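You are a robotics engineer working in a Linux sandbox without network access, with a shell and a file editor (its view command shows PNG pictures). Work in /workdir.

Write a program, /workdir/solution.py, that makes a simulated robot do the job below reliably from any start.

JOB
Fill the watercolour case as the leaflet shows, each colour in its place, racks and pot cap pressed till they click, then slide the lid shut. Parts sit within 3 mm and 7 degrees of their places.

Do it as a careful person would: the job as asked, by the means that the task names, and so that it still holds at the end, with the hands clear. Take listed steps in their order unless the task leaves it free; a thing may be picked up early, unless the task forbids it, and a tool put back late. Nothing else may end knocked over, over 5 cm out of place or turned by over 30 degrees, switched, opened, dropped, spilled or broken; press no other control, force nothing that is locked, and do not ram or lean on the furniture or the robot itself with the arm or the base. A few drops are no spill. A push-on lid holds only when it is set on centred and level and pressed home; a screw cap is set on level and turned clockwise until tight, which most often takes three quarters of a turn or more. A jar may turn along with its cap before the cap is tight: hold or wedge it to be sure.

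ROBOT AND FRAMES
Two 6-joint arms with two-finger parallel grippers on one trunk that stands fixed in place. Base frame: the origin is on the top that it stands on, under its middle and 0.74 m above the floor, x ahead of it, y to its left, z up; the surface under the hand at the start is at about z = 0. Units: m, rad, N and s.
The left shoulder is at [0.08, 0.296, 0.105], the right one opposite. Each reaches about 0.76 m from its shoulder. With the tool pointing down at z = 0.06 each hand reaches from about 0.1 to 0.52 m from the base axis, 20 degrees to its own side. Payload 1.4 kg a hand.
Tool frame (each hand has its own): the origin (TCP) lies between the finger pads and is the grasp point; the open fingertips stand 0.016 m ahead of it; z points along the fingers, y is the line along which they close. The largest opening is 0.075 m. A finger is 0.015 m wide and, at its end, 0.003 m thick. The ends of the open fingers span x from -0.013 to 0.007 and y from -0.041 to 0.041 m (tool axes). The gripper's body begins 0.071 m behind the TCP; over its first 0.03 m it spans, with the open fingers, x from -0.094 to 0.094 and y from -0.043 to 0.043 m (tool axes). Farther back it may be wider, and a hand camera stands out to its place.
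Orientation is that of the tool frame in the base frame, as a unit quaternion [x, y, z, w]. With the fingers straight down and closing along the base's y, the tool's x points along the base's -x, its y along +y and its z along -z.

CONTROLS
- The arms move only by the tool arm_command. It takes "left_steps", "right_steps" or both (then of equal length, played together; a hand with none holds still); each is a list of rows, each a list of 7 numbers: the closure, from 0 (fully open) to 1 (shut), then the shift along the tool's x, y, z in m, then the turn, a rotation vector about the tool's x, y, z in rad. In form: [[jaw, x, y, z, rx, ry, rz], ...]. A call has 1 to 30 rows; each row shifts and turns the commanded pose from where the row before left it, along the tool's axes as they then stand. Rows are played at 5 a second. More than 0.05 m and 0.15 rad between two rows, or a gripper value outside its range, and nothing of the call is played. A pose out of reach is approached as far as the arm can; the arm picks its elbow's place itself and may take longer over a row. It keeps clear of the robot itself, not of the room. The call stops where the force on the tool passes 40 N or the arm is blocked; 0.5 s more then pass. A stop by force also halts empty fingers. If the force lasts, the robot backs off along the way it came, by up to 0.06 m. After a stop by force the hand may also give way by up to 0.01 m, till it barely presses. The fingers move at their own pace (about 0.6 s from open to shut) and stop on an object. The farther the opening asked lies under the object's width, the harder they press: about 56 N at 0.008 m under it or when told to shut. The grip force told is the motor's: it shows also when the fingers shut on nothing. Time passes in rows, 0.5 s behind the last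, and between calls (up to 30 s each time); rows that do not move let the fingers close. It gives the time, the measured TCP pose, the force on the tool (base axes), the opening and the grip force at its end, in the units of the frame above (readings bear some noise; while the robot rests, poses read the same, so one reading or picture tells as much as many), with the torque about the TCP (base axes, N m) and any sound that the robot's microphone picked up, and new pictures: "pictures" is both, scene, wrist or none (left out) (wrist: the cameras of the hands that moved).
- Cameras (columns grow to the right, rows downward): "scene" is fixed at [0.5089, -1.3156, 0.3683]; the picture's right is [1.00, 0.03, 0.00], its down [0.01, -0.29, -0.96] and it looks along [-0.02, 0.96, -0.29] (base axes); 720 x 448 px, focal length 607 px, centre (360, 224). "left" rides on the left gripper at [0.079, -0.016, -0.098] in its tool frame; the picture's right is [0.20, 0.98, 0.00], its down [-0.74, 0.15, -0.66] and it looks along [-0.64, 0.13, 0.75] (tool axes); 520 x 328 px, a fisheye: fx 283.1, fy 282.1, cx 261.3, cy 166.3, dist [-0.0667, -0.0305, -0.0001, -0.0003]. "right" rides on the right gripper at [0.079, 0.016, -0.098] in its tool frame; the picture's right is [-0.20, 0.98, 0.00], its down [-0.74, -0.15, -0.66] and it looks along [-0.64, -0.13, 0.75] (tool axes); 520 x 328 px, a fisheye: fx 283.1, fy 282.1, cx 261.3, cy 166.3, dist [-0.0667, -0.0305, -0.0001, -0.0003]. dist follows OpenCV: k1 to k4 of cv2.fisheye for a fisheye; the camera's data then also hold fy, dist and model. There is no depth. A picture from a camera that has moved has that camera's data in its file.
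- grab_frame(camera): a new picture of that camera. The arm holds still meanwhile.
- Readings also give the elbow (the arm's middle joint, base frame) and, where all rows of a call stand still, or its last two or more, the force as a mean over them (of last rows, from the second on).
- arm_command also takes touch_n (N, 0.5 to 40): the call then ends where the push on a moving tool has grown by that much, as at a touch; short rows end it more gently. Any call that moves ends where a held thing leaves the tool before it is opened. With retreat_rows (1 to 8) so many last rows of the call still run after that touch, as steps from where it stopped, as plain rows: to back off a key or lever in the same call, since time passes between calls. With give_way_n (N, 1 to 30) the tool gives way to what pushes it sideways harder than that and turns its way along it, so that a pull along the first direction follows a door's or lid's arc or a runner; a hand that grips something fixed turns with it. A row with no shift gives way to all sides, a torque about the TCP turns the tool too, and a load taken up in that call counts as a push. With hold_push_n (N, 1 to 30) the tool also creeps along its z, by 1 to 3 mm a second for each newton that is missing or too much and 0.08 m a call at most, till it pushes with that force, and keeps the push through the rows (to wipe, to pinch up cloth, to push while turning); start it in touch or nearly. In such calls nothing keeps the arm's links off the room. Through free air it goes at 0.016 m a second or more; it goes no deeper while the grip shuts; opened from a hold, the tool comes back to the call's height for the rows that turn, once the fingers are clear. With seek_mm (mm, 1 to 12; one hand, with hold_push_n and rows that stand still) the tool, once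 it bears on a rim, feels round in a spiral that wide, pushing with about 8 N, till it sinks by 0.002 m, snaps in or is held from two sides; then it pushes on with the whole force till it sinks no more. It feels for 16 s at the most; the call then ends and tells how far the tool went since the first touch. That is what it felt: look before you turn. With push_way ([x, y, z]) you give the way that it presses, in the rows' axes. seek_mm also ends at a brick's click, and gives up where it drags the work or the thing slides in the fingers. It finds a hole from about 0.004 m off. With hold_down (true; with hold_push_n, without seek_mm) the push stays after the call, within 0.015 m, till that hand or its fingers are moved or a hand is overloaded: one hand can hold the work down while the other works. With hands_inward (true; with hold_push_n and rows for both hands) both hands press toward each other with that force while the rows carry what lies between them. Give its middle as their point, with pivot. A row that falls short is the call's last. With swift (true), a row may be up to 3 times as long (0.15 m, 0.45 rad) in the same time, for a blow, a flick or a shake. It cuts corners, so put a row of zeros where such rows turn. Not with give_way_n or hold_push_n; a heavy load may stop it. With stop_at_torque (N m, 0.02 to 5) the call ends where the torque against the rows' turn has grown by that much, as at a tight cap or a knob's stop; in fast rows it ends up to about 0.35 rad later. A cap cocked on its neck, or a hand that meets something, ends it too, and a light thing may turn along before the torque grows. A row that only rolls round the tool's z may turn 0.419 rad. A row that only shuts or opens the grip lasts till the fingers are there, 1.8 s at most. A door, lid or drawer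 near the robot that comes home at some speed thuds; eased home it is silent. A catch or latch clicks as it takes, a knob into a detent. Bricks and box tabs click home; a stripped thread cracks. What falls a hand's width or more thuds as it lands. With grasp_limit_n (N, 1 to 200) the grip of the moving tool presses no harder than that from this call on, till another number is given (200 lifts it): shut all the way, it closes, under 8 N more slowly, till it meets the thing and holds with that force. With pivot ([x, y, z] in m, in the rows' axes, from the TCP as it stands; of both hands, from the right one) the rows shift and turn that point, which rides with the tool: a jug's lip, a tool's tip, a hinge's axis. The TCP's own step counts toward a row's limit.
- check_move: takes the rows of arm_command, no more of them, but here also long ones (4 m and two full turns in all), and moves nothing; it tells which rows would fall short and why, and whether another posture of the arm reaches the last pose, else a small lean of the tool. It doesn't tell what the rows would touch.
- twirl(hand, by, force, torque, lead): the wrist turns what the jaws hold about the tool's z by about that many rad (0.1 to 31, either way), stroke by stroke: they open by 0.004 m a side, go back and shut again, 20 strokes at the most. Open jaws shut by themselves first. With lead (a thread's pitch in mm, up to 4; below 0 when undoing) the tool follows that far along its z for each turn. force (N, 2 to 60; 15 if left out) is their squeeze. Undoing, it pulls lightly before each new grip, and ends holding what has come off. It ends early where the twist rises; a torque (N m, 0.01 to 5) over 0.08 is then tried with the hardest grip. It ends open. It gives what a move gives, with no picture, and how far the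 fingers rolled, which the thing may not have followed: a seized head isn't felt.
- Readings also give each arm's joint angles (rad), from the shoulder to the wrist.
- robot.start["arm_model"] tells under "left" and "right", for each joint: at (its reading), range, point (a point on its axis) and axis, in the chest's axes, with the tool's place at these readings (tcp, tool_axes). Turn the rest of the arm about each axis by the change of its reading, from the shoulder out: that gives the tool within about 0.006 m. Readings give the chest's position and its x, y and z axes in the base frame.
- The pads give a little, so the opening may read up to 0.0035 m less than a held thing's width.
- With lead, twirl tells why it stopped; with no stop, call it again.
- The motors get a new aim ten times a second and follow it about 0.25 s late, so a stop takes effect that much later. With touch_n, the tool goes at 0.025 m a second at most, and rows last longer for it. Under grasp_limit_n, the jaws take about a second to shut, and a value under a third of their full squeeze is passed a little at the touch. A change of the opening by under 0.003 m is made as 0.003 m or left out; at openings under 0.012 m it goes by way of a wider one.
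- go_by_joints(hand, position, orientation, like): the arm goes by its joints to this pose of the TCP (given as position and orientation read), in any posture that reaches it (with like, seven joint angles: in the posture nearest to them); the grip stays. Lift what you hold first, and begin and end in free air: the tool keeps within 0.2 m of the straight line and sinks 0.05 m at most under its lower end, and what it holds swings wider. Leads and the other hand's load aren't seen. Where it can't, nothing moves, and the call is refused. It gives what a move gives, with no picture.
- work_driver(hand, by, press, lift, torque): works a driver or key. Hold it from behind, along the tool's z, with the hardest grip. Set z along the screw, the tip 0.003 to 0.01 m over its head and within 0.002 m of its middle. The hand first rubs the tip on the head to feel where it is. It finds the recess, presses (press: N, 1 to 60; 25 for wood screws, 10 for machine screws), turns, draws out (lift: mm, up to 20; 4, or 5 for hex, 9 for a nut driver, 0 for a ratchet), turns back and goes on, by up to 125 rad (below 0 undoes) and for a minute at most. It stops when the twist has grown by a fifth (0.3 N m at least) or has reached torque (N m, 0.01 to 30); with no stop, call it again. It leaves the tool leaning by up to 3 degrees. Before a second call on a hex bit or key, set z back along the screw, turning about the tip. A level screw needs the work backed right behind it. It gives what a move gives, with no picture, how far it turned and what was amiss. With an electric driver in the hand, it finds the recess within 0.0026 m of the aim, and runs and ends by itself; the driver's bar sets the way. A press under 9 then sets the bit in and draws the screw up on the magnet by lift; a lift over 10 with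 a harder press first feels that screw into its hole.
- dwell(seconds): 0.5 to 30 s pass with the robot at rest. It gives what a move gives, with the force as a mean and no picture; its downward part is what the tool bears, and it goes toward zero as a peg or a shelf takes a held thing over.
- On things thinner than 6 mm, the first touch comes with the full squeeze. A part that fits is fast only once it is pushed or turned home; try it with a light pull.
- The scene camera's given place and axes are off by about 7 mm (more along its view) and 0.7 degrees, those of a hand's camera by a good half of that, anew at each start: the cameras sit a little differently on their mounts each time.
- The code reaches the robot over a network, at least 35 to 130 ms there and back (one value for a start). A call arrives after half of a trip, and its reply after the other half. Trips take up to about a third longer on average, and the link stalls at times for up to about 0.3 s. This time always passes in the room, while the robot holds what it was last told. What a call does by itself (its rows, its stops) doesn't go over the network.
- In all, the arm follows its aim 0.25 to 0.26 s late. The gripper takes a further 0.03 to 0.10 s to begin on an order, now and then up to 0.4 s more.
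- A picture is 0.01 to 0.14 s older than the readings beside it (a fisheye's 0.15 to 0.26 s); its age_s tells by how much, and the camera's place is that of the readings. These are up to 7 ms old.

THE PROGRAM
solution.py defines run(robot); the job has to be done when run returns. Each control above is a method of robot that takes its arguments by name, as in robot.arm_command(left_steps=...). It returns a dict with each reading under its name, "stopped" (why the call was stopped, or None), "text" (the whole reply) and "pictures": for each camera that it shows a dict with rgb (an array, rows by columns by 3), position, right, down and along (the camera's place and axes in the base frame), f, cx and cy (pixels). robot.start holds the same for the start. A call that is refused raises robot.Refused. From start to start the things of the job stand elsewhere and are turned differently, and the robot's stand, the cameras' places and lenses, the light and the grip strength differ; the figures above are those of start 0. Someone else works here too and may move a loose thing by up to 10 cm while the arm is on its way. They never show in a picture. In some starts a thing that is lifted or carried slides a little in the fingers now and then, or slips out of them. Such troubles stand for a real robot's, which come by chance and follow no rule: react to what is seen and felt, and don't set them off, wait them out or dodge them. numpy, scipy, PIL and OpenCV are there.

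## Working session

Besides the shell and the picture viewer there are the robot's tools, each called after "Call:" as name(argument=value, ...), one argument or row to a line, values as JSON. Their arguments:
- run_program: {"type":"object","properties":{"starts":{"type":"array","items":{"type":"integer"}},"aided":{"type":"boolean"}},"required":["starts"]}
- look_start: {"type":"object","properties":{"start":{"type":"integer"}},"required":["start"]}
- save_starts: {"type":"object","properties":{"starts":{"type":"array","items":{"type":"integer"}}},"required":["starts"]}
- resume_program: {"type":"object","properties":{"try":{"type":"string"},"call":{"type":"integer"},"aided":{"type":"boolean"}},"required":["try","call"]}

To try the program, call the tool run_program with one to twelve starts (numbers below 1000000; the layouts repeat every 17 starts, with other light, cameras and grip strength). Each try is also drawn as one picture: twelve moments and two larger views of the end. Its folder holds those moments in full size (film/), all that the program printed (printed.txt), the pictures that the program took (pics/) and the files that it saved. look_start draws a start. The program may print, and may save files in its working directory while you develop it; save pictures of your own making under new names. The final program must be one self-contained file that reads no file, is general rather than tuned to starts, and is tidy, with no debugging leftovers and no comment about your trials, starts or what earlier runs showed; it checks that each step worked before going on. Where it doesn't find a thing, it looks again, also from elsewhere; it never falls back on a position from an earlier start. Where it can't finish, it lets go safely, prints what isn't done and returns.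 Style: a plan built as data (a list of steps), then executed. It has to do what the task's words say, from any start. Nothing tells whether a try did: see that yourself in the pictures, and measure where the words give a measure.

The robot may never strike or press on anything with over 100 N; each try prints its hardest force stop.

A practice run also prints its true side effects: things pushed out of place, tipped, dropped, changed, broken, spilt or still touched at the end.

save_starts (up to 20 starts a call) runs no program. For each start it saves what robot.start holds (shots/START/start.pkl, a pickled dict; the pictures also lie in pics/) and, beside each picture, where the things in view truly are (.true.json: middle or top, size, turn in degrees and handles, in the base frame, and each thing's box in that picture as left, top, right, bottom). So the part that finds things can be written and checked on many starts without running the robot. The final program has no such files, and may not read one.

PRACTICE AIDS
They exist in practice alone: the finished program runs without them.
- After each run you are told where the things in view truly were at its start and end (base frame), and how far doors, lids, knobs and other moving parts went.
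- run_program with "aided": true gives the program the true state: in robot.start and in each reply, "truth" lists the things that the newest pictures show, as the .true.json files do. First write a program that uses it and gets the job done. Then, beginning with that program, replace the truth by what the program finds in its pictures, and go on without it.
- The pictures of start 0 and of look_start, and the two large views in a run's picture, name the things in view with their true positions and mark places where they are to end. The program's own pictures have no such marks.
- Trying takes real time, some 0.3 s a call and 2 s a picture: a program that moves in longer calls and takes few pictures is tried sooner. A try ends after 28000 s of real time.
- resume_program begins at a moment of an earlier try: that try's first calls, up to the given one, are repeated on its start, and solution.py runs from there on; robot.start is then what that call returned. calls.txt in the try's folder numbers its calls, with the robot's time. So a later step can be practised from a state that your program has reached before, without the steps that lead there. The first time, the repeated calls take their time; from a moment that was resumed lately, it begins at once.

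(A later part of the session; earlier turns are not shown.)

```bash
cd /workdir && cat > e2.py <<'EOF'
from ed import *
cut('k_handler', '    def look_into_case(self):', '    def survey(self):', '''    def viewer(self, point):
        """The arm that is best placed to look at a point."""
        return min(self.hands, key=lambda arm: abs(norm(point - arm.root) - 0.3) - 0.15 * (arm is self.busy))

    def look_closely(self, points):
        """Views of each of some points from two sides."""
        views = []
        for point in points:
            arm, own = self.viewer(point), []
            for _ in range(2):
                own += filter(None, [self.look_round(arm, point, own)])
            views += own
        return views

''')
cut('k_handler', '    def search(self, middle=None):', '    def recover(self', '''    def search(self, middle=None):
        """Look anew at all that lies round a point, or on the whole table, and closely at what isn't clear."""
        room, views, case_views = self.room, [], []

        def within(points, radius):
            return norm(points[..., :2] - (points if middle is None else middle)[..., :2]) < radius

        points = bench_points(room, whole=True)
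        points = points[within(points, 0.24)]
        reaches = np.array([norm(points[:, :2] - arm.root[:2]) - 0.12 * (arm is self.busy) for arm in self.hands])
        for arm in sorted(self.hands, key=lambda arm: arm is not self.busy):
            own = points[reaches.argmin(0) == self.hands.index(arm)]
            if len(own) > 8:
                self.use(arm)
                views += scan(room, arm, own, 3)
        if within(room.case.middle, 0.17):
            room.put_case(relocate(room, room.case, views))
        for board in room.boards:
            if board.drags and within(board.middle, 0.17):
                board.T = relocate(room, board, views)
        if within(room.case.middle, 0.22):
            case_views = self.aligned(self.look_closely(apply(room.case.T, MM * np.array([[-60, 0, 25], [55, 0, 25]]))))
        held = [arm.held for arm in self.arms]
        known = [part for part in room.parts if part.seat is not None or part in held or not within(part.middle, 0.17)]
        room.parts = list(known)
        find_parts(room, views, points, case_views, 0.35)
        note("search", len(views), "views; found", [(p.colour or p.kind.name, round(p.score, 2)) for p in room.parts[len(known):]], len(room.parts))
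        unclear = [part.middle for part in room.parts[len(known):] if part.score < 0.65 and not room.case.covers(part)]
        if any(part.score < 0.65 for part in room.parts[len(known):]):
            views += self.look_closely(unclear)
            room.parts = known
            find_parts(room, views, points, case_views)
            note("  again", [(p.colour or p.kind.name, round(p.score, 2)) for p in room.parts if p.seat is None], len(room.parts))

''')
sub('i_find', 'def find_parts(room, views, points, case_views=()):', 'def find_parts(room, views, points, case_views=(), least=0.45):')
sub('i_find', '(0.45 if rest is kind.rests[-1] else 0.56)', '(least if rest is kind.rests[-1] else 0.56)')
# spot
sub('k_handler', '''        fits = [close_fit(view, kind, kind.wire, guess, np.diag([0.003, 0.003, height, lean, lean, 0.05]) ** 2, (6, 4, 2.5))
''', '''        fits = [close_fit(view, kind, kind.wire, guess, np.diag([0.003, 0.003, height, lean, lean, 0.05]) ** 2, (6, 4, 2.5),
                          hidden=None if kind is LID_KIND else room.behind_walls)
''')
sub('k_handler', '''        part.T = found.T
        if kind is PAN_KIND and reach''', '''        if found.score > 0.35:
            part.T = found.T
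        if kind is PAN_KIND and reach''')
# worker
sub('l_worker', '''            if (move is None or move.cost > AWKWARD) and self.bring_nearer(part):
                continue
            if move is None:
                raise''', '''            if (move is None or move.cost - 2.5 * part.kind.round > AWKWARD) and self.bring_nearer(part):
                continue
            if move is None:
                room.phantoms.append((part.kind, part.middle))
                room.parts.remove(part)
                raise''')
cut('l_worker', '    def seat_under(self', '    def fix(self', '''    def seat_under(self, part, step):
        """Of a step's equal seats, the one that a part is seen to sit in already; None if it lies elsewhere."""
        found = inv(self.room.case.T) @ part.T
        seat = min(step.T @ part.kind.symmetry, key=lambda seat: norm(between(seat, found)[3:]))
        off = between(seat, found)
        near = norm(off[:3]) < 0.008 and norm(off[3:]) < 0.5
        return seat if near and self.confirm(self.viewer(part.middle), part, seat, []) else None

''')
cut('l_worker', '    def insert(self', '    def sits(self', '''    def insert(self, arm, step, equal):
        """Lead a held part into its seat, turned by one of its symmetries."""
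        room, part = self.room, arm.held
        step.way(self, arm, step, equal, self.go(arm, hover(room.case.T @ step.T @ equal @ inv(arm.hold))))
        views = [self.draw_back(arm)]
        if part.kind is LID_KIND:
            return part
        if self.confirm(arm, part, step.T @ equal, views):
            return self.fix(part, step.T @ equal)
        room.parts.remove(part)
        raise Trouble(f"the {step.name} is not to be seen in its seat")

    def confirm(self, arm, part, seat, views):
        """Look from more and more sides till a part is seen to sit in a seat; False if it isn't."""
        for _ in range(4 - len(views)):
            views += filter(None, [self.look_round(arm, part.middle, views)])
            if len(views) > 1 and self.sits(part.kind, seat, self.aligned(views)):
                return True
        return False

''')
sub('l_worker', '        for x in (1, -1) * 3:\n', '        for attempt, x in enumerate((1, -1) * 3):\n')
sub('l_worker', '[:2]).max() < 0.0013:', '[:2]).max() < 0.0013 + 0.0004 * attempt:')
sub('l_worker', '''        sweeps = np.array([[pose(a * sign * tool[:3, 1]) @ T for a, T in ((-0.003, down), (-0.003, level_with), (0.0085, level_with))]
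''', '''        past = 0.0105 if step.kind is WELL_KIND else 0.0085
        sweeps = np.array([[pose(a * sign * tool[:3, 1]) @ T for a, T in ((-0.003, down), (-0.003, level_with), (past, level_with))]
''')
sub('l_worker', '''        arm.glide(hover(down, 0.025), shift(z=0.008) @ down, shift(z=-0.003) @ down, pace=0.008, still=2)
''', '''        arm.glide(*(pose(MM * (z * UP + x * case[:3, 0])) @ down for x, z in ((-4, 32), (-3, 20), (0, 8), (0, -3))), pace=0.008, still=2)
''')
EOF
python3 e2.py && ./build.sh dev.py x20.py && (python3 t52.py 0 1 2 3 4 5 6 7 8 > o1.txt 2>&1 & python3 t52.py 9 10 11 12 13 14 15 16 > o2.txt 2>&1; wait; cat o1.txt o2.txt)
```

```text
Still running in the background as job /tmp/bash_jobs.1000/18f39e43a46b (pid 16372).
```

```bash
cat /tmp/bash_jobs.1000/18f39e43a46b/stdout | cut -c1-220; cat /tmp/bash_jobs.1000/18f39e43a46b/stderr | tail -5
```

```text
0 46s 
   outer well 11s: PINCH r52>0(4.4)/l0 r14>14(0.1)
   lid 12s: r0.65 rem3.5 Sc(52/52 t14 r0.41) r44>45(3.0)/l0 r0>0(0.0) e0.0
1 63s 
   brown pan 11s: r46>0(1.1)/l0 r29>32(0.5)/l27 r0>0(0.0)
   outer well 11s: PINCH r52>0(5.2)/l0 r14>14(0.1)
   lid 17s: r0.71 rem4.7 Sc(39/57 t0 r0.32) Sc(19/19 t14 r0.27) Sb(14/14 t22 r0.54) r29>30(0.5)/l0 r0>0(0.0) e0.0
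   put the board back 0s: Sb(15/15 t22 r0.39)
2 84s 
   lid 15s: r0.36 rem0.0 Sc(23/23 t0 r0.25) r29>30(0.5)/l0 l0>0(0.0) e1.4
3 57s 
   teal pan 2s: Dp(60,t14,g2.0) r0>0(0.0)
   lid 13s: r0.75 rem6.4 Sc(44/44 t30 r0.26) Sb(13/13 t30 r0.56) r39>45(1.8)/l0 r7>7(0.0) e0.0
   put the board back 0s: Sb(13/13 t30 r0.43)
4 69s 
   lid 20s: r0.68 rem4.2 Sc(55/65 t14 r0.33) Sc(10/10 t14 r0.37) Sb(13/13 t30 r0.57) r29>30(0.5)/l0 r0>0(0.0) e0.0
   put the board back 0s: Sb(13/13 t30 r0.44)
5 61s 
   purple pan 2s: Dp(60,t0,g2.3) r7>7(0.1)
   teal pan 0s: Dp(95,t14,g3.0) r0>0(0.0)
   brown pan 4s: Dp(60,t14,g1.3) r0>0(0.0)/l0 r0>0(0.0)
   outer well 13s: PINCH r40>0(3.9)/l0 r14>14(0.1)
   lid 20s: r0.66 rem3.7 Sc(38/57 t0 r0.30) Sc(20/20 t14 r0.26) Sb(14/14 t30 r0.55) r21>22(0.3)/l0 r7>7(0.0) e0.0
   put the board back 0s: Sb(14/14 t30 r0.41)
6 62s 
   purple pan 0s: Dp(84,t0,g2.4) r7>7(0.0)
   pot cap 2s: Dc(96,t50,g2.4) r44>45(1.4)/l0 r0>0(0.5)
   lid 16s: r0.68 rem4.2 Sc(54/54 t14 r0.37) Sb(14/14 t30 r0.57) r29>30(0.5)/l0 r7>7(0.0) e0.0
   put the board back 0s: Sb(14/14 t30 r0.42)
7 179s 
   lid 17s: r0.46 rem0.2 Sc(30/30 t0 r0.22) r14>14(0.1)/l0 l7>7(0.1) e0.1
8 76s 
   lid 6s: r0.41 rem0.0 Sc(22/22 t0 r0.30) r7>7(0.1) e0.8
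9 79s 
   lid 8s: r0.47 rem0.2 Sc(39/39 t0 r0.24) r14>14(0.3) e0.3
10 52s 
   teal pan 2s: Dp(72,t14,g2.6) r0>0(0.0)
   brown pan 0s: Dp(84,t14,g2.1) r0>0(0.0)
   pot 9s: PINCH r43>0(4.0)/l0 r0>0(0.0)
   pot cap 2s: Dc(96,t50,g2.5) r37>37(1.1)/l0 r0>0(0.5)
   lid 14s: r0.74 rem7.7 Sc(47/47 t14 r0.40) Sb(15/15 t22 r0.53) r40>42(2.2)/l2 r2>0(0.0) e0.0
   put the board back 0s: Sb(15/15 t22 r0.38)
11 136s 
   lid 7s: r0.40 rem0.0 Sc(13/13 t0 r0.19) r0>0(0.1) e0.2
12 74s 
   orange pan 10s: r18>29(0.2)/l0 r29>32(0.5)/l27 r0>0(0.0)
   red pan 0s: Dp(72,t29,g1.4) r7>7(0.7)
   pot 9s: PINCH r47>0(4.1)/l0 r0>0(0.0)
   lid 16s: r0.68 rem3.8 Sc(30/30 t14 r0.22) Sb(13/13 t30 r0.55) r29>30(0.5)/l0 r0>0(0.0) e0.0
   put the board back 0s: Sb(13/13 t30 r0.42)
13 113s 
   blue pan 33s: l22>22(0.3)/l0 l29>32(0.5)/l27 l7>7(0.0)
   lid 8s: r0.41 rem0.0 Sc(21/21 t0 r0.18) r6>7(0.2) e0.0
14 40s 
   lid 12s: r0.55 rem1.4 Sc(20/20 t0 r0.19) r31>37(0.5)/l0 r0>0(0.0) e6.5
15 69s 
   red pan 2s: Dp(84,t0,g2.8) r0>0(0.0)
   lid 18s: r0.76 rem6.4 Sc(52/55 t30 r0.27) Sc(9/9 t30 r0.48) Sb(14/14 t30 r0.55) r40>45(0.8)/l0 r7>7(0.0) e0.2
   put the board back 0s: Sb(15/15 t30 r0.40)
16 75s 
   outer well 11s: PINCH r53>0(4.7)/l0 r14>14(0.1)
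   lid 19s: r0.67 rem4.0 Sc(42/45 t14 r0.35) Sc(5/5 t14 r0.44) Sb(14/14 t30 r0.56) r22>22(0.4)/l0 r7>7(0.0) e0.0
   put the board back 0s: Sb(14/14 t30 r0.41)
```

```bash
cd /workdir && python3 - <<'EOF'
from ed import *
sub('i_find', '                    room.parts.append(part)\n', '                    room.parts.append(replace(part, score=belief(part)))\n')
cut('k_handler', '        unclear = [part.middle', '    def recover(self', '''        unclear = [part for part in room.parts[len(known):] if part.score < 0.65]
        if unclear:
            views += self.look_closely([part.middle for part in unclear if not room.case.covers(part)])
            room.parts = known
            find_parts(room, views, points, case_views)
            note("  again", [(p.colour or p.kind.name, round(p.score, 2)) for p in room.parts if p.seat is None], len(room.parts))

''')
EOF
./build.sh dev.py x20.py; cp -r src bak/10_src
```

```text
(no output)
```

Call:
run_program(
  starts=[68,69,73,78,84,80,70,71],
  aided=true,
)

```text
start 68: the program ran to its end; ended at 1269 s after 672 calls; force stops 0; side effects: none; picture: runs/063_start68/film.png
truly, at the start (base frame, m): watercolour case middle [0.394, -0.317, 0.026], turned 71.0 degrees; paint pan middle [0.171, -0.229, 0.013], turned 55.0 degrees; paint pan middle [0.207, -0.104, 0.013], turned -45.0 degrees; paint pan middle [0.194, -0.061, 0.013], turned 137.0 degrees; paint pan middle [0.209, -0.199, 0.013], turned -113.0 degrees; paint pan middle [0.206, 0.014, 0.013], turned 133.0 degrees; paint pan middle [0.161, -0.294, 0.007], turned -25.0 degrees; paint pan middle [0.255, 0.076, 0.013], turned 75.0 degrees; paint pan middle [0.109, -0.178, 0.013], turned -159.0 degrees; paint pan middle [0.156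, -0.003, 0.013], turned -171.0 degrees; mixing well middle [0.504, -0.503, 0.015], turned -45.0 degrees; mixing well middle [0.708, -0.622, 0.015], turned 32.0 degrees; rinsing pot middle [0.52, -0.76, 0.012], turned -139.0 degrees; travel brush middle [0.621, -0.54, 0.018], turned -45.0 degrees; sliding lid middle [0.698, -0.462, 0.025], turned -45.0 degrees; pan rack middle [0.308, -0.004, 0.011], turned -45.0 degrees
truly, at the end (base frame, m): watercolour case middle [0.423, -0.7, 0.026], turned 129.0 degrees; paint pan middle [0.46, -0.786, 0.021], turned 129.0 degrees; paint pan middle [0.444, -0.768, 0.021], turned -51.0 degrees; paint pan middle [0.429, -0.749, 0.021], turned 129.0 degrees; paint pan middle [0.414, -0.731, 0.021], turned 129.0 degrees; paint pan middle [0.399, -0.712, 0.021], turned 129.0 degrees; paint pan middle [0.5, -0.754, 0.021], turned 129.0 degrees; paint pan middle [0.485, -0.735, 0.021], turned -51.0 degrees; paint pan middle [0.47, -0.717, 0.021], turned 129.0 degrees; paint pan middle [0.454, -0.698, 0.021], turned -51.0 degrees; paint pan middle [0.439, -0.679, 0.021], turned 130.0 degrees; mixing well middle [0.406, -0.631, 0.021], turned -6.0 degrees; mixing well middle [0.381, -0.601, 0.021], turned -97.0 degrees; rinsing pot middle [0.349, -0.653, 0.024], turned -45.0 degrees; travel brush middle [0.448, -0.732, 0.031], turned 130.0 degrees; sliding lid middle [0.421, -0.697, 0.053], turned -51.0 degrees
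LEFT [] calls 672 clock 1268.5 real 850

start 69: the program ran to its end; ended at 886 s after 494 calls; force stops 1, the hardest at 40 N; side effects: none; picture: runs/063_start69/film.png
truly, at the start (base frame, m): watercolour case middle [0.386, -0.365, 0.026], turned 29.0 degrees; paint pan middle [0.141, -0.054, 0.013], turned 134.0 degrees; paint pan middle [0.401, -0.018, 0.011], turned 112.0 degrees; paint pan middle [0.174, -0.086, 0.013], turned -141.0 degrees; paint pan middle [0.384, -0.127, 0.01], turned 61.0 degrees; paint pan middle [0.11, -0.178, 0.013], turned -142.0 degrees; paint pan middle [0.319, 0.061, 0.01], turned 45.0 degrees; paint pan middle [0.245, 0.094, 0.013], turned -80.0 degrees; paint pan middle [0.116, -0.361, 0.007], turned -34.0 degrees; paint pan middle [0.338, -0.147, 0.013], turned -176.0 degrees; mixing well middle [0.441, -0.592, 0.009], turned -121.0 degrees; mixing well middle [0.703, -0.658, 0.012], turned 138.0 degrees; rinsing pot middle [0.454, -0.706, 0.012], turned 125.0 degrees; travel brush middle [0.621, -0.54, 0.018], turned -45.0 degrees; sliding lid middle [0.741, -0.525, 0.025], turned 136.0 degrees; pan rack middle [0.308, -0.004, 0.011], turned -45.0 degrees
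truly, at the end (base frame, m): watercolour case middle [0.386, -0.364, 0.026], turned 29.0 degrees; paint pan middle [0.294, -0.385, 0.021], turned -152.0 degrees; paint pan middle [0.315, -0.373, 0.021], turned 29.0 degrees; paint pan middle [0.337, -0.362, 0.021], turned -152.0 degrees; paint pan middle [0.358, -0.35, 0.021], turned 29.0 degrees; paint pan middle [0.379, -0.339, 0.021], turned -151.0 degrees; paint pan middle [0.319, -0.431, 0.021], turned 29.0 degrees; paint pan middle [0.34, -0.419, 0.021], turned -151.0 degrees; paint pan middle [0.361, -0.407, 0.021], turned -151.0 degrees; paint pan middle [0.382, -0.396, 0.021], turned -151.0 degrees; paint pan middle [0.403, -0.385, 0.021], turned -151.0 degrees; mixing well middle [0.456, -0.36, 0.021], turned -136.0 degrees; mixing well middle [0.703, -0.658, 0.012], turned 138.0 degrees; rinsing pot middle [0.454, -0.706, 0.012], turned 125.0 degrees; travel brush middle [0.622, -0.541, 0.018], turned -45.0 degrees; sliding lid middle [0.742, -0.525, 0.025], turned 136.0 degrees
outer well: the right arm was held up: stopped in row 17 (right hand): the arm was blocked; the commanded pose is now the measured one
outer well: the right arm was held up: stopped in row 5 (right hand): the force on the tool passed its limit at 40 N (the readings are from after the stop); the commanded pose is now the measured one
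outer well: the right arm was held up: it fell short
outer well: the right arm was held up: it fell short
outer well: the right arm was held up: it fell short
outer well: the right arm was held up: it fell short
outer well: the right arm was held up: it fell short
outer well: the right arm was held up: it fell short
outer well: the right arm was held up: it fell short
outer well: the right arm was held up: it fell short
outer well: the right arm was held up: it fell short
outer well: the right arm was held up: it fell short
LEFT ['outer well', 'pot', 'pot cap'] calls 494 clock 886.1 real 571

start 73: the program ran to its end; ended at 2254 s after 1175 calls; force stops 0; side effects: none; picture: runs/063_start73/film.png
truly, at the start (base frame, m): watercolour case middle [0.364, -0.369, 0.026], turned 24.0 degrees; paint pan middle [0.146, -0.105, 0.013], turned 72.0 degrees; paint pan middle [0.327, -0.131, 0.013], turned -11.0 degrees; paint pan middle [0.204, -0.167, 0.013], turned -70.0 degrees; paint pan middle [0.134, -0.03, 0.013], turned -45.0 degrees; paint pan middle [0.148, -0.224, 0.012], turned 137.0 degrees; paint pan middle [0.284, -0.054, 0.013], turned 167.0 degrees; paint pan middle [0.1, -0.176, 0.012], turned 138.0 degrees; paint pan middle [0.17, -0.067, 0.013], turned -45.0 degrees; paint pan middle [0.147, -0.334, 0.007], turned 7.0 degrees; paint pan middle [0.398, -0.053, 0.013], turned -90.0 degrees; mixing well middle [0.504, -0.503, 0.015], turned -45.0 degrees; mixing well middle [0.66, -0.642, 0.015], turned 73.0 degrees; rinsing pot middle [0.538, -0.623, 0.016], turned 24.0 degrees; travel brush middle [0.621, -0.54, 0.018], turned -45.0 degrees; sliding lid middle [0.698, -0.462, 0.025], turned -45.0 degrees
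truly, at the end (base frame, m): watercolour case middle [0.44, -0.686, 0.026], turned 135.0 degrees; paint pan middle [0.485, -0.769, 0.021], turned 135.0 degrees; paint pan middle [0.468, -0.751, 0.021], turned 135.0 degrees; paint pan middle [0.451, -0.735, 0.021], turned -45.0 degrees; paint pan middle [0.434, -0.717, 0.021], turned 135.0 degrees; paint pan middle [0.418, -0.7, 0.021], turned -45.0 degrees; paint pan middle [0.522, -0.731, 0.021], turned -44.0 degrees; paint pan middle [0.505, -0.715, 0.021], turned -45.0 degrees; paint pan middle [0.488, -0.697, 0.021], turned 135.0 degrees; paint pan middle [0.471, -0.68, 0.021], turned -45.0 degrees; paint pan middle [0.454, -0.663, 0.021], turned -44.0 degrees; mixing well middle [0.416, -0.62, 0.021], turned 60.0 degrees; mixing well middle [0.388, -0.593, 0.021], turned -6.0 degrees; rinsing pot middle [0.361, -0.647, 0.024], turned 119.0 degrees; travel brush middle [0.469, -0.715, 0.031], turned 135.0 degrees; sliding lid middle [0.438, -0.684, 0.053], turned -45.0 degrees
warm rack: the right arm was held up: it fell short
warm rack: the right arm was held up: it fell short
click the cool rack: there was no click
teal pan: the pan is not where it was
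teal pan: the right arm was held up: it fell short
teal pan: the teal pan would not go in
teal pan: the teal pan would not go in
LEFT [] calls 1175 clock 2254.3 real 1632

start 78: the program ran to its end; ended at 3460 s after 1953 calls; force stops 0; side effects: none; picture: runs/063_start78/film.png
truly, at the start (base frame, m): watercolour case middle [0.374, -0.371, 0.026], turned 59.0 degrees; paint pan middle [0.121, -0.162, 0.013], turned -10.0 degrees; paint pan middle [0.382, -0.049, 0.013], turned 47.0 degrees; paint pan middle [0.105, -0.076, 0.013], turned 2.0 degrees; paint pan middle [0.338, -0.013, 0.013], turned -78.0 degrees; paint pan middle [0.204, -0.104, 0.013], turned 56.0 degrees; paint pan middle [0.139, -0.224, 0.011], turned -62.0 degrees; paint pan middle [0.159, -0.019, 0.013], turned -50.0 degrees; paint pan middle [0.125, -0.348, 0.007], turned 108.0 degrees; paint pan middle [0.281, -0.177, 0.013], turned -45.0 degrees; mixing well middle [0.51, -0.483, 0.015], turned -118.0 degrees; mixing well middle [0.554, -0.593, 0.015], turned -63.0 degrees; rinsing pot middle [0.601, -0.754, 0.012], turned -72.0 degrees; travel brush middle [0.609, -0.521, 0.018], turned -46.0 degrees; sliding lid middle [0.778, -0.49, 0.023], turned 102.0 degrees; pan rack middle [0.241, 0.087, 0.011], turned -22.0 degrees
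truly, at the end (base frame, m): watercolour case middle [0.402, -0.369, 0.026], turned 59.0 degrees; paint pan middle [0.346, -0.412, 0.021], turned 60.0 degrees; paint pan middle [0.358, -0.391, 0.021], turned 60.0 degrees; paint pan middle [0.369, -0.371, 0.021], turned -120.0 degrees; paint pan middle [0.382, -0.35, 0.021], turned 60.0 degrees; rinsing pot middle [0.419, -0.283, 0.024], turned 154.0 degrees; travel brush middle [0.595, -0.507, 0.018], turned -50.0 degrees; sliding lid middle [0.77, -0.489, 0.023], turned 103.0 degrees; pan rack middle [0.403, -0.418, 0.015], turned -120.0 degrees; pan rack middle [0.358, -0.391, 0.015], turned -120.0 degrees; pot cap middle [0.329, -0.091, 0.011], turned -173.0 degrees
teal pan: the pan is not where it was
teal pan: the pan was not gripped
brown pan: the pan is not where it was
pot: the pot did not come along
pot: the pot did not come along
pot cap: the cap is not where it was
pot cap: the cap is not where it was
pot cap: the cap is not where it was
pot cap: the pot cap was not found
pot cap: the pot cap was not found
pot cap: the pot cap was not found
pot cap: the right arm has no free way
pot cap: the pot cap was not found
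pot cap: the pot cap was not found
pot cap: the pot cap was not found
pot cap: the pot cap was not found
pot cap: the right arm was held up: it fell short
LEFT ['pot cap', 'click the pot cap', 'brush'] calls 1953 clock 3460.4 real 2326

start 84: the program ran to its end; ended at 3873 s after 2146 calls; force stops 0; side effects: none; picture: runs/063_start84/film.png
truly, at the start (base frame, m): watercolour case middle [0.316, -0.392, 0.026], turned 50.0 degrees; paint pan middle [0.174, -0.298, 0.007], turned -163.0 degrees; paint pan middle [0.268, 0.035, 0.013], turned -88.0 degrees; paint pan middle [0.134, -0.03, 0.013], turned -45.0 degrees; paint pan middle [0.12, -0.11, 0.013], turned 121.0 degrees; paint pan middle [0.246, 0.137, 0.007], turned -131.0 degrees; paint pan middle [0.064, -0.153, 0.007], turned 44.0 degrees; paint pan middle [0.221, -0.116, 0.013], turned 57.0 degrees; paint pan middle [0.16, -0.197, 0.013], turned 66.0 degrees; paint pan middle [0.34, -0.163, 0.012], turned -176.0 degrees; mixing well middle [0.705, -0.644, 0.012], turned 60.0 degrees; mixing well middle [0.583, -0.551, 0.015], turned -174.0 degrees; rinsing pot middle [0.505, -0.584, 0.016], turned 42.0 degrees; travel brush middle [0.622, -0.533, 0.018], turned -46.0 degrees; sliding lid middle [0.7, -0.457, 0.025], turned -46.0 degrees; pan rack middle [0.363, -0.045, 0.011], turned 145.0 degrees
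truly, at the end (base frame, m): watercolour case middle [0.426, -0.675, 0.026], turned 131.0 degrees; paint pan middle [0.466, -0.76, 0.021], turned -49.0 degrees; paint pan middle [0.45, -0.742, 0.021], turned -49.0 degrees; paint pan middle [0.434, -0.724, 0.021], turned 131.0 degrees; paint pan middle [0.418, -0.706, 0.021], turned -49.0 degrees; paint pan middle [0.402, -0.688, 0.021], turned 131.0 degrees; paint pan middle [0.505, -0.726, 0.021], turned 131.0 degrees; paint pan middle [0.489, -0.708, 0.021], turned 131.0 degrees; paint pan middle [0.473, -0.689, 0.021], turned 131.0 degrees; paint pan middle [0.457, -0.671, 0.021], turned -49.0 degrees; paint pan middle [0.441, -0.653, 0.021], turned -49.0 degrees; mixing well middle [0.382, -0.578, 0.021], turned 143.0 degrees; mixing well middle [0.406, -0.607, 0.021], turned -7.0 degrees; rinsing pot middle [0.351, -0.63, 0.024], turned 164.0 degrees; travel brush middle [0.478, -0.456, 0.018], turned -47.0 degrees; sliding lid middle [0.558, -0.381, 0.025], turned -47.0 degrees
look over the bench: the left arm was held up: it fell short
orange pan: the pan is not where it was
blue pan: the blue pan would not go in
teal pan: the teal pan would not go in
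outer well: the right arm was held up: it fell short
outer well: the well did not come along
pot cap: the cap is not where it was
pot cap: the pot cap was not found
pot cap: the pot cap was not found
pot cap: the right arm has no free way
pot cap: the pot cap was not found
pot cap: the right arm was held up: it fell short
pot cap: the right arm was held up: it fell short
pot cap: the right arm was held up: it fell short
pot cap: the pot cap was not found
pot cap: the right arm was held up: it fell short
pot cap: the pot cap was not found
pot cap: the right arm has no free way
LEFT ['pot cap', 'click the pot cap', 'brush'] calls 2146 clock 3872.5 real 2759

start 80: the program ran to its end; ended at 1871 s after 980 calls; force stops 0; side effects: none; picture: runs/063_start80/film.png
truly, at the start (base frame, m): watercolour case middle [0.333, -0.402, 0.026], turned 131.0 degrees; paint pan middle [0.032, -0.117, 0.01], turned 48.0 degrees; paint pan middle [0.382, 0.007, 0.01], turned -100.0 degrees; paint pan middle [0.134, -0.262, 0.007], turned -52.0 degrees; paint pan middle [0.252, -0.066, 0.013], turned -24.0 degrees; paint pan middle [0.144, -0.183, 0.013], turned -29.0 degrees; paint pan middle [0.325, -0.051, 0.013], turned 118.0 degrees; paint pan middle [0.106, -0.137, 0.013], turned -161.0 degrees; paint pan middle [0.219, 0.014, 0.013], turned -7.0 degrees; paint pan middle [0.117, -0.03, 0.013], turned -113.0 degrees; paint pan middle [0.281, -0.177, 0.013], turned -45.0 degrees; mixing well middle [0.482, -0.511, 0.015], turned 104.0 degrees; mixing well middle [0.549, -0.582, 0.015], turned 134.0 degrees; rinsing pot middle [0.627, -0.711, 0.016], turned -155.0 degrees; travel brush middle [0.621, -0.54, 0.018], turned -45.0 degrees; sliding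 lid middle [0.714, -0.455, 0.025], turned -35.0 degrees
truly, at the end (base frame, m): watercolour case middle [0.432, -0.688, 0.026], turned 133.0 degrees; paint pan middle [0.475, -0.771, 0.021], turned -47.0 degrees; paint pan middle [0.458, -0.753, 0.021], turned 133.0 degrees; paint pan middle [0.442, -0.736, 0.021], turned -47.0 degrees; paint pan middle [0.425, -0.718, 0.021], turned -47.0 degrees; paint pan middle [0.409, -0.701, 0.021], turned -47.0 degrees; paint pan middle [0.513, -0.735, 0.021], turned -47.0 degrees; paint pan middle [0.496, -0.718, 0.021], turned 133.0 degrees; paint pan middle [0.48, -0.7, 0.021], turned -47.0 degrees; paint pan middle [0.464, -0.683, 0.021], turned 133.0 degrees; paint pan middle [0.447, -0.665, 0.021], turned -47.0 degrees; mixing well middle [0.411, -0.62, 0.021], turned -33.0 degrees; mixing well middle [0.385, -0.592, 0.021], turned 117.0 degrees; rinsing pot middle [0.355, -0.646, 0.024], turned -62.0 degrees; travel brush middle [0.461, -0.717, 0.031], turned 133.0 degrees; sliding lid middle [0.43, -0.685, 0.053], turned -47.0 degrees
orange pan: the orange pan would not go in
green pan: the right arm was held up: stopped in row 6 (right hand): the held thing left the tool; the commanded pose is now the measured one
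green pan: the pan is not where it was
LEFT [] calls 980 clock 1871.0 real 1357

start 70: the program ran to its end; ended at 2066 s after 1068 calls; force stops 0; side effects: none; picture: runs/063_start70/film.png
truly, at the start (base frame, m): watercolour case middle [0.264, -0.086, 0.026], turned -180.0 degrees; paint pan middle [0.278, 0.137, 0.013], turned 71.0 degrees; paint pan middle [0.41, 0.34, 0.013], turned -19.0 degrees; paint pan middle [0.219, 0.355, 0.013], turned -133.0 degrees; paint pan middle [0.425, 0.141, 0.013], turned 63.0 degrees; paint pan middle [0.193, 0.261, 0.013], turned -104.0 degrees; paint pan middle [0.356, 0.354, 0.013], turned 121.0 degrees; paint pan middle [0.269, 0.277, 0.013], turned 174.0 degrees; paint pan middle [0.476, 0.14, 0.013], turned -114.0 degrees; paint pan middle [0.345, 0.133, 0.013], turned 158.0 degrees; mixing well middle [0.195, -0.247, 0.013], turned 144.0 degrees; mixing well middle [0.253, -0.366, 0.015], turned -131.0 degrees; rinsing pot middle [0.164, -0.354, 0.012], turned -179.0 degrees; travel brush middle [0.307, -0.371, 0.018], turned -90.0 degrees; sliding lid middle [0.417, -0.37, 0.025], turned -90.0 degrees; pan rack middle [0.498, 0.283, 0.011], turned -51.0 degrees
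truly, at the end (base frame, m): watercolour case middle [0.387, -0.063, 0.026], turned 114.0 degrees; paint pan middle [0.399, -0.156, 0.021], turned -66.0 degrees; paint pan middle [0.39, -0.134, 0.021], turned -66.0 degrees; paint pan middle [0.38, -0.112, 0.021], turned -66.0 degrees; paint pan middle [0.371, -0.09, 0.021], turned -66.0 degrees; paint pan middle [0.361, -0.068, 0.021], turned 114.0 degrees; paint pan middle [0.446, -0.136, 0.021], turned 113.0 degrees; paint pan middle [0.437, -0.114, 0.021], turned 113.0 degrees; paint pan middle [0.428, -0.092, 0.021], turned 113.0 degrees; paint pan middle [0.418, -0.07, 0.021], turned -67.0 degrees; paint pan middle [0.408, -0.048, 0.021], turned 113.0 degrees; mixing well middle [0.388, 0.007, 0.021], turned -38.0 degrees; mixing well middle [0.373, 0.042, 0.021], turned -179.0 degrees; travel brush middle [0.403, -0.101, 0.031], turned 114.0 degrees; sliding lid middle [0.386, -0.06, 0.053], turned -66.0 degrees; pan rack middle [0.428, -0.091, 0.015], turned -67.0 degrees
look over the bench: the right arm was held up: it fell short
look over the bench: the leaflet and the boards were not found
pink pan: the pan is not where it was
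purple pan: the purple pan would not go in
green pan: the green pan would not go in
black pan: the black pan would not go in
black pan: the black pan would not go in
LEFT [] calls 1068 clock 2064.2 real 1529

start 71: the program ran to its end; ended at 1685 s after 896 calls; force stops 1, the hardest at 47 N; side effects: none; picture: runs/063_start71/film.png
truly, at the start (base frame, m): watercolour case middle [0.377, -0.387, 0.026], turned 80.0 degrees; paint pan middle [0.122, -0.066, 0.013], turned -157.0 degrees; paint pan middle [0.231, 0.055, 0.013], turned 62.0 degrees; paint pan middle [0.156, -0.324, 0.007], turned -60.0 degrees; paint pan middle [0.357, 0.009, 0.011], turned 31.0 degrees; paint pan middle [0.023, -0.109, 0.011], turned -95.0 degrees; paint pan middle [0.34, -0.156, 0.013], turned 108.0 degrees; paint pan middle [0.156, -0.245, 0.012], turned 139.0 degrees; paint pan middle [0.111, -0.003, 0.007], turned -48.0 degrees; paint pan middle [0.192, -0.273, 0.013], turned 91.0 degrees; paint pan middle [0.385, -0.114, 0.013], turned -3.0 degrees; mixing well middle [0.575, -0.668, 0.009], turned -138.0 degrees; mixing well middle [0.558, -0.551, 0.015], turned -45.0 degrees; rinsing pot middle [0.466, -0.706, 0.012], turned 101.0 degrees; travel brush middle [0.629, -0.543, 0.018], turned -45.0 degrees; sliding lid middle [0.773, -0.526, 0.023], turned -52.0 degrees
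truly, at the end (base frame, m): watercolour case middle [0.419, -0.69, 0.026], turned 129.0 degrees; paint pan middle [0.456, -0.776, 0.021], turned -51.0 degrees; paint pan middle [0.441, -0.758, 0.021], turned -51.0 degrees; paint pan middle [0.425, -0.739, 0.021], turned -51.0 degrees; paint pan middle [0.41, -0.72, 0.021], turned -51.0 degrees; paint pan middle [0.395, -0.701, 0.021], turned 129.0 degrees; paint pan middle [0.496, -0.744, 0.021], turned 129.0 degrees; paint pan middle [0.481, -0.725, 0.021], turned 129.0 degrees; paint pan middle [0.466, -0.706, 0.021], turned 129.0 degrees; paint pan middle [0.451, -0.688, 0.021], turned -51.0 degrees; paint pan middle [0.436, -0.669, 0.021], turned 129.0 degrees; mixing well middle [0.378, -0.591, 0.021], turned 173.0 degrees; mixing well middle [0.402, -0.621, 0.021], turned 114.0 degrees; rinsing pot middle [0.345, -0.642, 0.024], turned -163.0 degrees; travel brush middle [0.446, -0.721, 0.031], turned 129.0 degrees; sliding lid middle [0.417, -0.687, 0.053], turned -51.0 degrees
black pan: the black pan would not go in
lid: the right arm was held up: stopped in row 3 (right hand): the force on the tool passed its limit at 47 N (the readings are from after the stop); the commanded pose is now the measured one
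LEFT [] calls 896 clock 1684.6 real 1210
```

```bash
cd /workdir; for r in 063_start69 063_start73 063_start84 063_start70 063_start78; do echo "== $r"; grep -n -B3 "TROUBLE.*fell short" runs/$r/notes.txt | grep -v "EXC\|^--" | cut -c1-330 | head -12; done
```

```text
== 063_start69
296-466   >> stops so far: 2, the hardest at 40 N
297-467   >> stops so far: 2, the hardest at 40 N
299:467 TROUBLE outer well the right arm was held up: it fell short t2 542s
301-469   >> stops so far: 2, the hardest at 40 N
302-470   >> stops so far: 2, the hardest at 40 N
304:470 TROUBLE outer well the right arm was held up: it fell short t3 545s
306-472   >> stops so far: 2, the hardest at 40 N
307-473   >> stops so far: 2, the hardest at 40 N
309:473 TROUBLE outer well the right arm was held up: it fell short t4 548s
311-475   >> stops so far: 2, the hardest at 40 N
312-476   >> stops so far: 2, the hardest at 40 N
314:476 TROUBLE outer well the right arm was held up: it fell short t5 551s
== 063_start73
6-48 == warm rack right True cost 0.0 r 0.34 tilt 2>0 w 37 c 0.0
7-51   >> right hand out of reach, approached as far as the arm can: row 12 (row 12: the arm would meet the other arm; short by 0.004 m and 0.035 rad)
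9:51 TROUBLE warm rack the right arm was held up: it fell short t0 114s
10-67 search 7 views; found [('rack', np.float64(0.85)), ('rack', np.float64(0.78)), ('blue', np.float64(0.67)), ('pink', np.float64(0.66)), ('yellow', np.float64(0.59)), ('green', np.float64(0.59))] 18
11-69   >> the left forearm leant on something, up to 4 N
13:69 TROUBLE warm rack the right arm was held up: it fell short t1 136s
241-497 TROUBLE teal pan the pan is not where it was t3 605s
242-513   >> the right forearm leant on something, up to 5 N
244:513 TROUBLE teal pan the right arm was held up: it fell short t4 620s
== 063_start84
1-0 STEP look over the bench s0 0s
2-5   >> left hand out of reach, approached as far as the arm can: row 26 (row 26: the arm can't take that pose from this posture; short by 0.015 m and 0.052 rad)
4:5 TROUBLE look over the bench the left arm was held up: it fell short t0 7s
411-708 relocate 0.69 n 524 [3.0 4.1 -1.1 | -0.2 0.6 0.1]
412-711   >> right hand out of reach, approached as far as the arm can: row 13 (row 13: joint 4 at its end (1 is at the shoulder); short by 0.008 m and 0.052 rad)
414:711 TROUBLE outer well the right arm was held up: it fell short t4 861s
721-1499 TROUBLE pot cap the pot cap was not found t10 1992s
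722-1555   >> right hand out of reach, approached as far as the arm can: row 13 (row 13: joint 4 at its end (1 is at the shoulder); short by 0.011 m and 0.035 rad)
724:1555 TROUBLE pot cap the right arm was held up: it fell short t11 2043s
726-1573 STEP pot cap None
727-1612   >> right hand out of reach, approached as far as the arm can: row 24 (row 24: the arm can't take that pose from this posture; short by 0.033 m and 0.07 rad)
729:1612 TROUBLE pot cap the right arm was held up: it fell short t12 2124s
== 063_start70
1-0 STEP look over the bench s0 0s
2-30   >> right hand out of reach, approached as far as the arm can: row 11 (row 11: the arm can't take that pose from this posture; short by 0.035 m and 0.105 rad)
4:30 TROUBLE look over the bench the right arm was held up: it fell short t0 34s
== 063_start78
668-1897 TROUBLE pot cap the pot cap was not found t15 2276s
669-1953   >> right hand out of reach, approached as far as the arm can: row 18 (row 18: joint 4 at its end (1 is at the shoulder); short by 0.01 m and 0.017 rad)
671:1953 TROUBLE pot cap the right arm was held up: it fell short t16 2326s
```

```bash
cd /workdir && W=260 ./nn.sh 063_start69 440 470; cat t114.py; grep -c "out of reach" runs/06[23]*/notes.txt; grep -h "out of reach" runs/06[0-3]*/notes.txt | sed 's/.*(row [0-9]*: //; s/;.*//' | sort | uniq -c
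```

```text
442 held ['0.79', '0.80', '0.80'] 68 [-0.5 -0.2 0.1 | 0.3 -0.5 0.0] gap 30.3
442 case 0.81 n 348 [1.1 0.8 -0.3 | -0.2 -0.2 -0.2]
442 sweeps [8.6 2.1]
443 down [-0.3 0.8 -1.6 | 0.1 0.0 0.1] T(-0.5 -3.9 6.1 y13 t1)
445 open T(-1.3 -1.2 3.1 y12 t14)
451 case 0.79 n 356 [-0.3 -1.1 -0.0 | -0.1 -0.2 -0.3]
451 case 0.72 n 524 [0.3 0.2 1.1 | -0.6 0.3 0.5]
451 SITS well [0.94, 0.91] [-0.2  0.   0.5] T(-0.8 -0.3 0.1 y15 t0)
451 STEP outer well s16 521s
451 == outer well right False cost 5.2 r 0.73 tilt 53>0 w 2 c 3.0
454 spot well None ['0.72'] [2.8 5.8 0.4 | 4.6 4.0 -1.5] tilt 9
456 feel: seen -0.2 felt [ 5.5 10.9] [-3.6  1.6  3.8] step 14 depth 8
457 spot well None ['0.25'] [-5.6 -0.1 0.1 | -1.3 -0.1 0.8] tilt 8
459 settle [-0.4  6.1 -4. ] [-3000.0 49000.0 -10000.0 | 1718.9 -114.6 -114.6] [-1600.0 2000.0 -5700.0 | 154.7 -51.6 -57.3]
460 settle [1.  1.9 2.5] [-1000.0 41000.0 -68000.0 | -229.2 -114.6 -114.6] [-1600.0 2300.0 -7100.0 | 74.5 -28.6 -68.8]
462   >> stopped in row 17 (right hand): the arm was blocked
462 TROUBLE outer well the right arm was held up: stopped in row 17 (right hand): the arm was blocked t0 537s
464   >> stopped in row 5 (right hand): the force on the tool passed its limit at 40 N (the readings are from after the stop)
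464 TROUBLE outer well the right arm was held up: stopped in row 5 (right hand): the force on the tool passed its limit at 40 N (the readings are from after the stop) t1 538s
467 TROUBLE outer well the right arm was held up: it fell short t2 542s
470 TROUBLE outer well the right arm was held up: it fell short t3 545s
from vw import *
r=sys.argv[1];V,L=views_of(r)
for e in L:
    if int(sys.argv[2])<=e[0]<=int(sys.argv[3]) and 'right_position' in e[3] and e[1]!='grab_frame':
        d=e[3];print(e[0],np.round(d['right_position'],3),np.round(d['right_joint angles'],2),d['right_contact_force'],d['right_moment'],[l[:110] for l in d['text'].split('\n') if not l.startswith(('left_','right_','chest','clock','force stops'))and 'joints allow' not in l])
runs/062_start51/notes.txt:0
runs/062_start52/notes.txt:1
runs/062_start53/notes.txt:2
runs/062_start56/notes.txt:1
runs/062_start61/notes.txt:6
runs/062_start63/notes.txt:0
runs/062_start64/notes.txt:1
runs/062_start67/notes.txt:0
runs/063_start68/notes.txt:1
runs/063_start69/notes.txt:0
runs/063_start70/notes.txt:1
runs/063_start71/notes.txt:0
runs/063_start73/notes.txt:1
runs/063_start78/notes.txt:1
runs/063_start80/notes.txt:0
runs/063_start84/notes.txt:6
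      1 462 TROUBLE brown pan the brown pan is out of reach t3 520s
      1 470 TROUBLE brown pan the brown pan is out of reach t3 515s
      1 516 TROUBLE brown pan the brown pan is out of reach t5 582s
      1 537 TROUBLE brown pan the brown pan is out of reach t4 598s
      1 571 TROUBLE brown pan the brown pan is out of reach t6 673s
      1 596 TROUBLE brown pan the brown pan is out of reach t7 698s
      1 621 TROUBLE brown pan the brown pan is out of reach t8 721s
      5 joint 4 at its end (1 is at the shoulder)
      4 the arm can't take that pose from this posture
      1 the arm would meet the other arm
      4 the arm would meet the robot's body
```

```bash
cd /workdir && python3 t114.py 063_start69 452 470 | cut -c1-300; python3 vw.py 063_start69 454 457 >/dev/null
```

```text
452 [ 0.457 -0.334  0.104] [ 0.15  0.52  0.    1.34  1.35  1.87 -1.54] [2.7, 0.9, -1.0] [0.04, -0.06, -0.07] []
453 [ 0.653 -0.653  0.093] [-0.48  0.97  0.    0.94  0.24  1.56 -1.5 ] [0.0, 0.1, 2.4] [-0.04, 0.07, 0.04] []
455 [ 0.69  -0.658  0.061] [-0.46  1.29  0.    0.44  0.43  1.56 -1.45] [-6.0, 3.8, 1.9] [-0.05, -0.01, -0.06] []
456 [ 0.689 -0.657  0.044] [-0.46  1.33  0.    0.4   0.45  1.56 -1.45] [-3.6, 1.6, 3.8] [0.0, 0.07, -0.01] []
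458 [ 0.682 -0.66   0.084] [-0.47  1.28  0.    0.34  0.55  1.55 -1.46] [-0.1, 0.3, -0.1] [-0.02, -0.05, -0.07] []
459 [ 0.669 -0.656  0.046] [-0.47  1.29  0.    0.4   0.58  1.56 -1.46] [-6.8, 4.2, 1.6] [0.03, 0.05, 0.08] []
460 [ 0.675 -0.662  0.046] [-0.47  1.32  0.    0.37  0.54  1.57 -1.46] [-9.4, 5.5, 1.0] [0.01, 0.06, 0.05] []
461 [ 0.677 -0.661  0.044] [-0.47  1.31  0.    0.4   0.52  1.56 -1.45] [-5.4, 3.2, 1.6] [-0.08, -0.01, 0.01] []
462 [ 0.668 -0.654  0.002] [-0.47  1.53  0.    0.07  0.73  1.55 -1.45] [-0.9, 0.6, -0.9] [-0.02, 0.07, -0.02] ['stops so far: 1', 'stopped in row 17 (right hand): the arm was blocked; the commanded pose is now the measured one']
463 [ 0.65  -0.646 -0.053] [-0.47  1.57  0.    0.12  0.77  1.55 -1.45] [-0.7, 0.7, 1.3] [-0.01, -0.07, -0.01] ['stops so far: 1']
464 [ 0.674 -0.658  0.014] [-0.47  1.47  0.    0.17  0.66  1.55 -1.48] [-1.7, 1.8, 4.6] [0.06, 0.0, -0.04] ['stops so far: 2, the hardest at 40 N', 'stopped in row 5 (right hand): the force on the tool passed its limit at 40 N (the readings are from after the']
465 [ 0.682 -0.662  0.028] [-0.47  1.47  0.    0.15  0.61  1.56 -1.49] [-2.9, 1.1, 4.8] [0.0, 0.06, -0.02] ['stops so far: 2, the hardest at 40 N']
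466 [ 0.687 -0.671  0.083] [-0.48  1.41  0.    0.14  0.59  1.52 -1.52] [-2.5, 2.3, -2.6] [0.03, 0.04, -0.03] ['stops so far: 2, the hardest at 40 N']
467 [ 0.593 -0.568  0.183] [-0.39  1.11  0.    0.04  1.33  1.6  -1.36] [2.2, -1.1, -0.4] [0.0, -0.04, 0.06] ['stops so far: 2, the hardest at 40 N']
468 [ 0.575 -0.562  0.116] [-0.39  1.18  0.    0.1   1.42  1.6  -1.36] [-1.6, 0.9, -0.7] [0.05, 0.05, -0.01] ['stops so far: 2, the hardest at 40 N']
469 [ 0.564 -0.558  0.107] [-0.39  1.12  0.    0.24  1.4   1.61 -1.37] [-0.5, 0.2, 0.5] [-0.01, -0.01, -0.04] ['stops so far: 2, the hardest at 40 N']
470 [ 0.608 -0.539  0.189] [-0.33  1.11  0.    0.02  1.35  1.6  -1.48] [-2.1, 0.9, -3.0] [0.06, 0.03, -0.05] ['stops so far: 2, the hardest at 40 N']
```

View /workdir/pics/a.png

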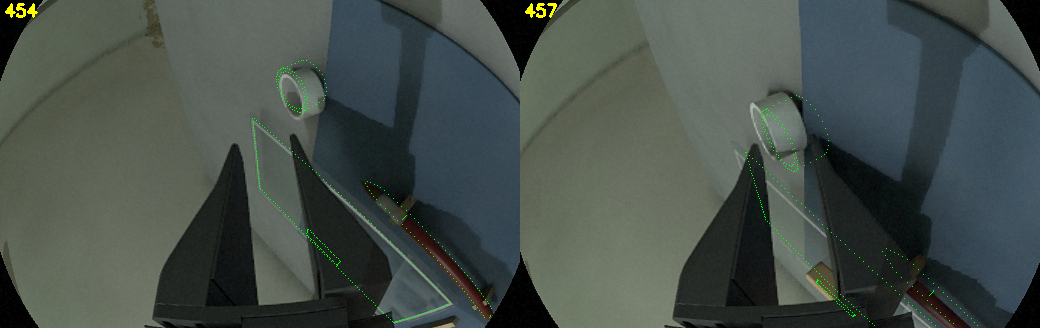

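```bash
cd /workdir && for r in 063_start78 063_start84 063_start68 063_start73 063_start80; do echo "== $r"; awk '/w 2 c 3.0/{p=1} p{print} /pinch gap|TROUBLE/{p=0}' runs/$r/notes.txt | grep -v "^[0-9]* settle\|EXC" | sed 's/T(.*//' | cut -c1-120 | awk '/creep/{c++; next} {if(c) print "   creeps", c; c=0; print}'; done
```

```text
== 063_start78
639 == pot right False cost 4.0 r 0.71 tilt 44>0 w 2 c 3.0
643 spot pot None ['0.65'] [1.8 -0.3 -1.3 | -0.2 -0.2 0.1] tilt 1
645 feel: seen -1.9 felt [4.3 4.3] [ 1.5 -2.2  4. ] step 14 depth 8
646 spot pot None ['0.67'] [0.3 0.3 -0.6 | -0.3 0.1 -0.3] tilt 1
   creeps 9
659 pinch gap 0.0 
679 == pot right False cost 4.5 r 0.72 tilt 54>0 w 2 c 3.0
682 spot pot None ['0.79', '0.72'] [6.7 2.0 1.7 | -0.2 -0.2 -0.9] tilt 93
684 feel: seen 0.9 felt [6.8 6.8] [ 0.6 -0.1  3. ] step 14 depth 8
685 spot pot None ['0.80'] [-2.4 -2.0 -2.1 | 3.7 2.8 -2.3] tilt 88
   creeps 13
706 pinch gap 0.0 
796 == pot right False cost 4.6 r 0.75 tilt 56>0 w 2 c 3.0
800 spot pot None ['0.66'] [4.4 2.6 0.5 | -0.2 -0.3 0.4] tilt 1
802 feel: seen 0.4 felt [5.4 5.4] [0.  0.1 2.6] step 14 depth 8
803 spot pot None ['0.70'] [0.4 -3.2 -0.9 | 0.4 1.7 -1.7] tilt 2
   creeps 8
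814 pinch gap 3.2 
== 063_start84
830 == outer well right False cost 4.7 r 0.75 tilt 57>0 w 2 c 3.0
833 spot well None ['0.82', '0.36'] [6.3 2.5 3.1 | 0.7 -1.1 -0.9] tilt 15
835 feel: seen -1.0 felt [ 4.9 10.9] [-1.2  0.8  2.3] step 14 depth 8
836 spot well None ['0.37'] [-2.7 -4.1 0.1 | 0.9 0.1 -0.4] tilt 16
   creeps 7
848 pinch gap 0.0 
968 == outer well right False cost 4.8 r 0.75 tilt 56>0 w 2 c 3.0
972 spot well None ['0.81'] [-0.8 -2.3 0.6 | -0.3 -0.1 -0.0] tilt 0
974 feel: seen 0.6 felt [5.7 5.7] [ 0.9 -0.7  2.4] step 14 depth 8
975 spot well None ['0.58'] [-0.2 0.8 -0.4 | -0.0 0.1 -0.1] tilt 0
   creeps 10
991 pinch gap 3.3 
== 063_start68
444 == outer well right False cost 4.4 r 0.72 tilt 52>0 w 2 c 3.0
448 spot well None ['0.90', '0.91'] [2.3 -0.6 1.6 | -0.4 -0.3 -0.1] tilt 1
450 feel: seen 1.2 felt [7.5 7.5] [ 0.9 -2.4  2. ] step 14 depth 8
451 spot well None ['0.75'] [5.4 -1.3 -0.5 | -0.4 0.1 -0.5] tilt 1
   creeps 5
462 pinch gap 3.5 
== 063_start73
854 == outer well right False cost 3.9 r 0.69 tilt 41>0 w 2 c 3.0
858 spot well None ['0.88'] [0.9 -1.3 1.8 | -0.4 0.2 -0.5] tilt 1
860 feel: seen 1.8 felt [6.3 6.3] [ 1.  -0.1  2.8] step 14 depth 8
861 spot well None ['0.81'] [2.4 -0.6 -0.4 | 0.1 0.3 -0.3] tilt 1
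   creeps 8
873 pinch gap 4.1 
== 063_start80
704 == pot right False cost 4.1 r 0.70 tilt 46>0 w 2 c 3.0
707 spot pot None ['0.56', '0.51'] [5.1 -1.4 -3.3 | -2.9 -1.9 -1.9] tilt 16
709 feel: seen -5.7 felt [5. 5.] [-3.2  0.7  4.6] step 14 depth 8
711 spot pot None ['0.55'] [2.9 -6.9 1.1 | -3.8 0.9 -1.1] tilt 13
   creeps 13
728 pinch gap 2.4 
```

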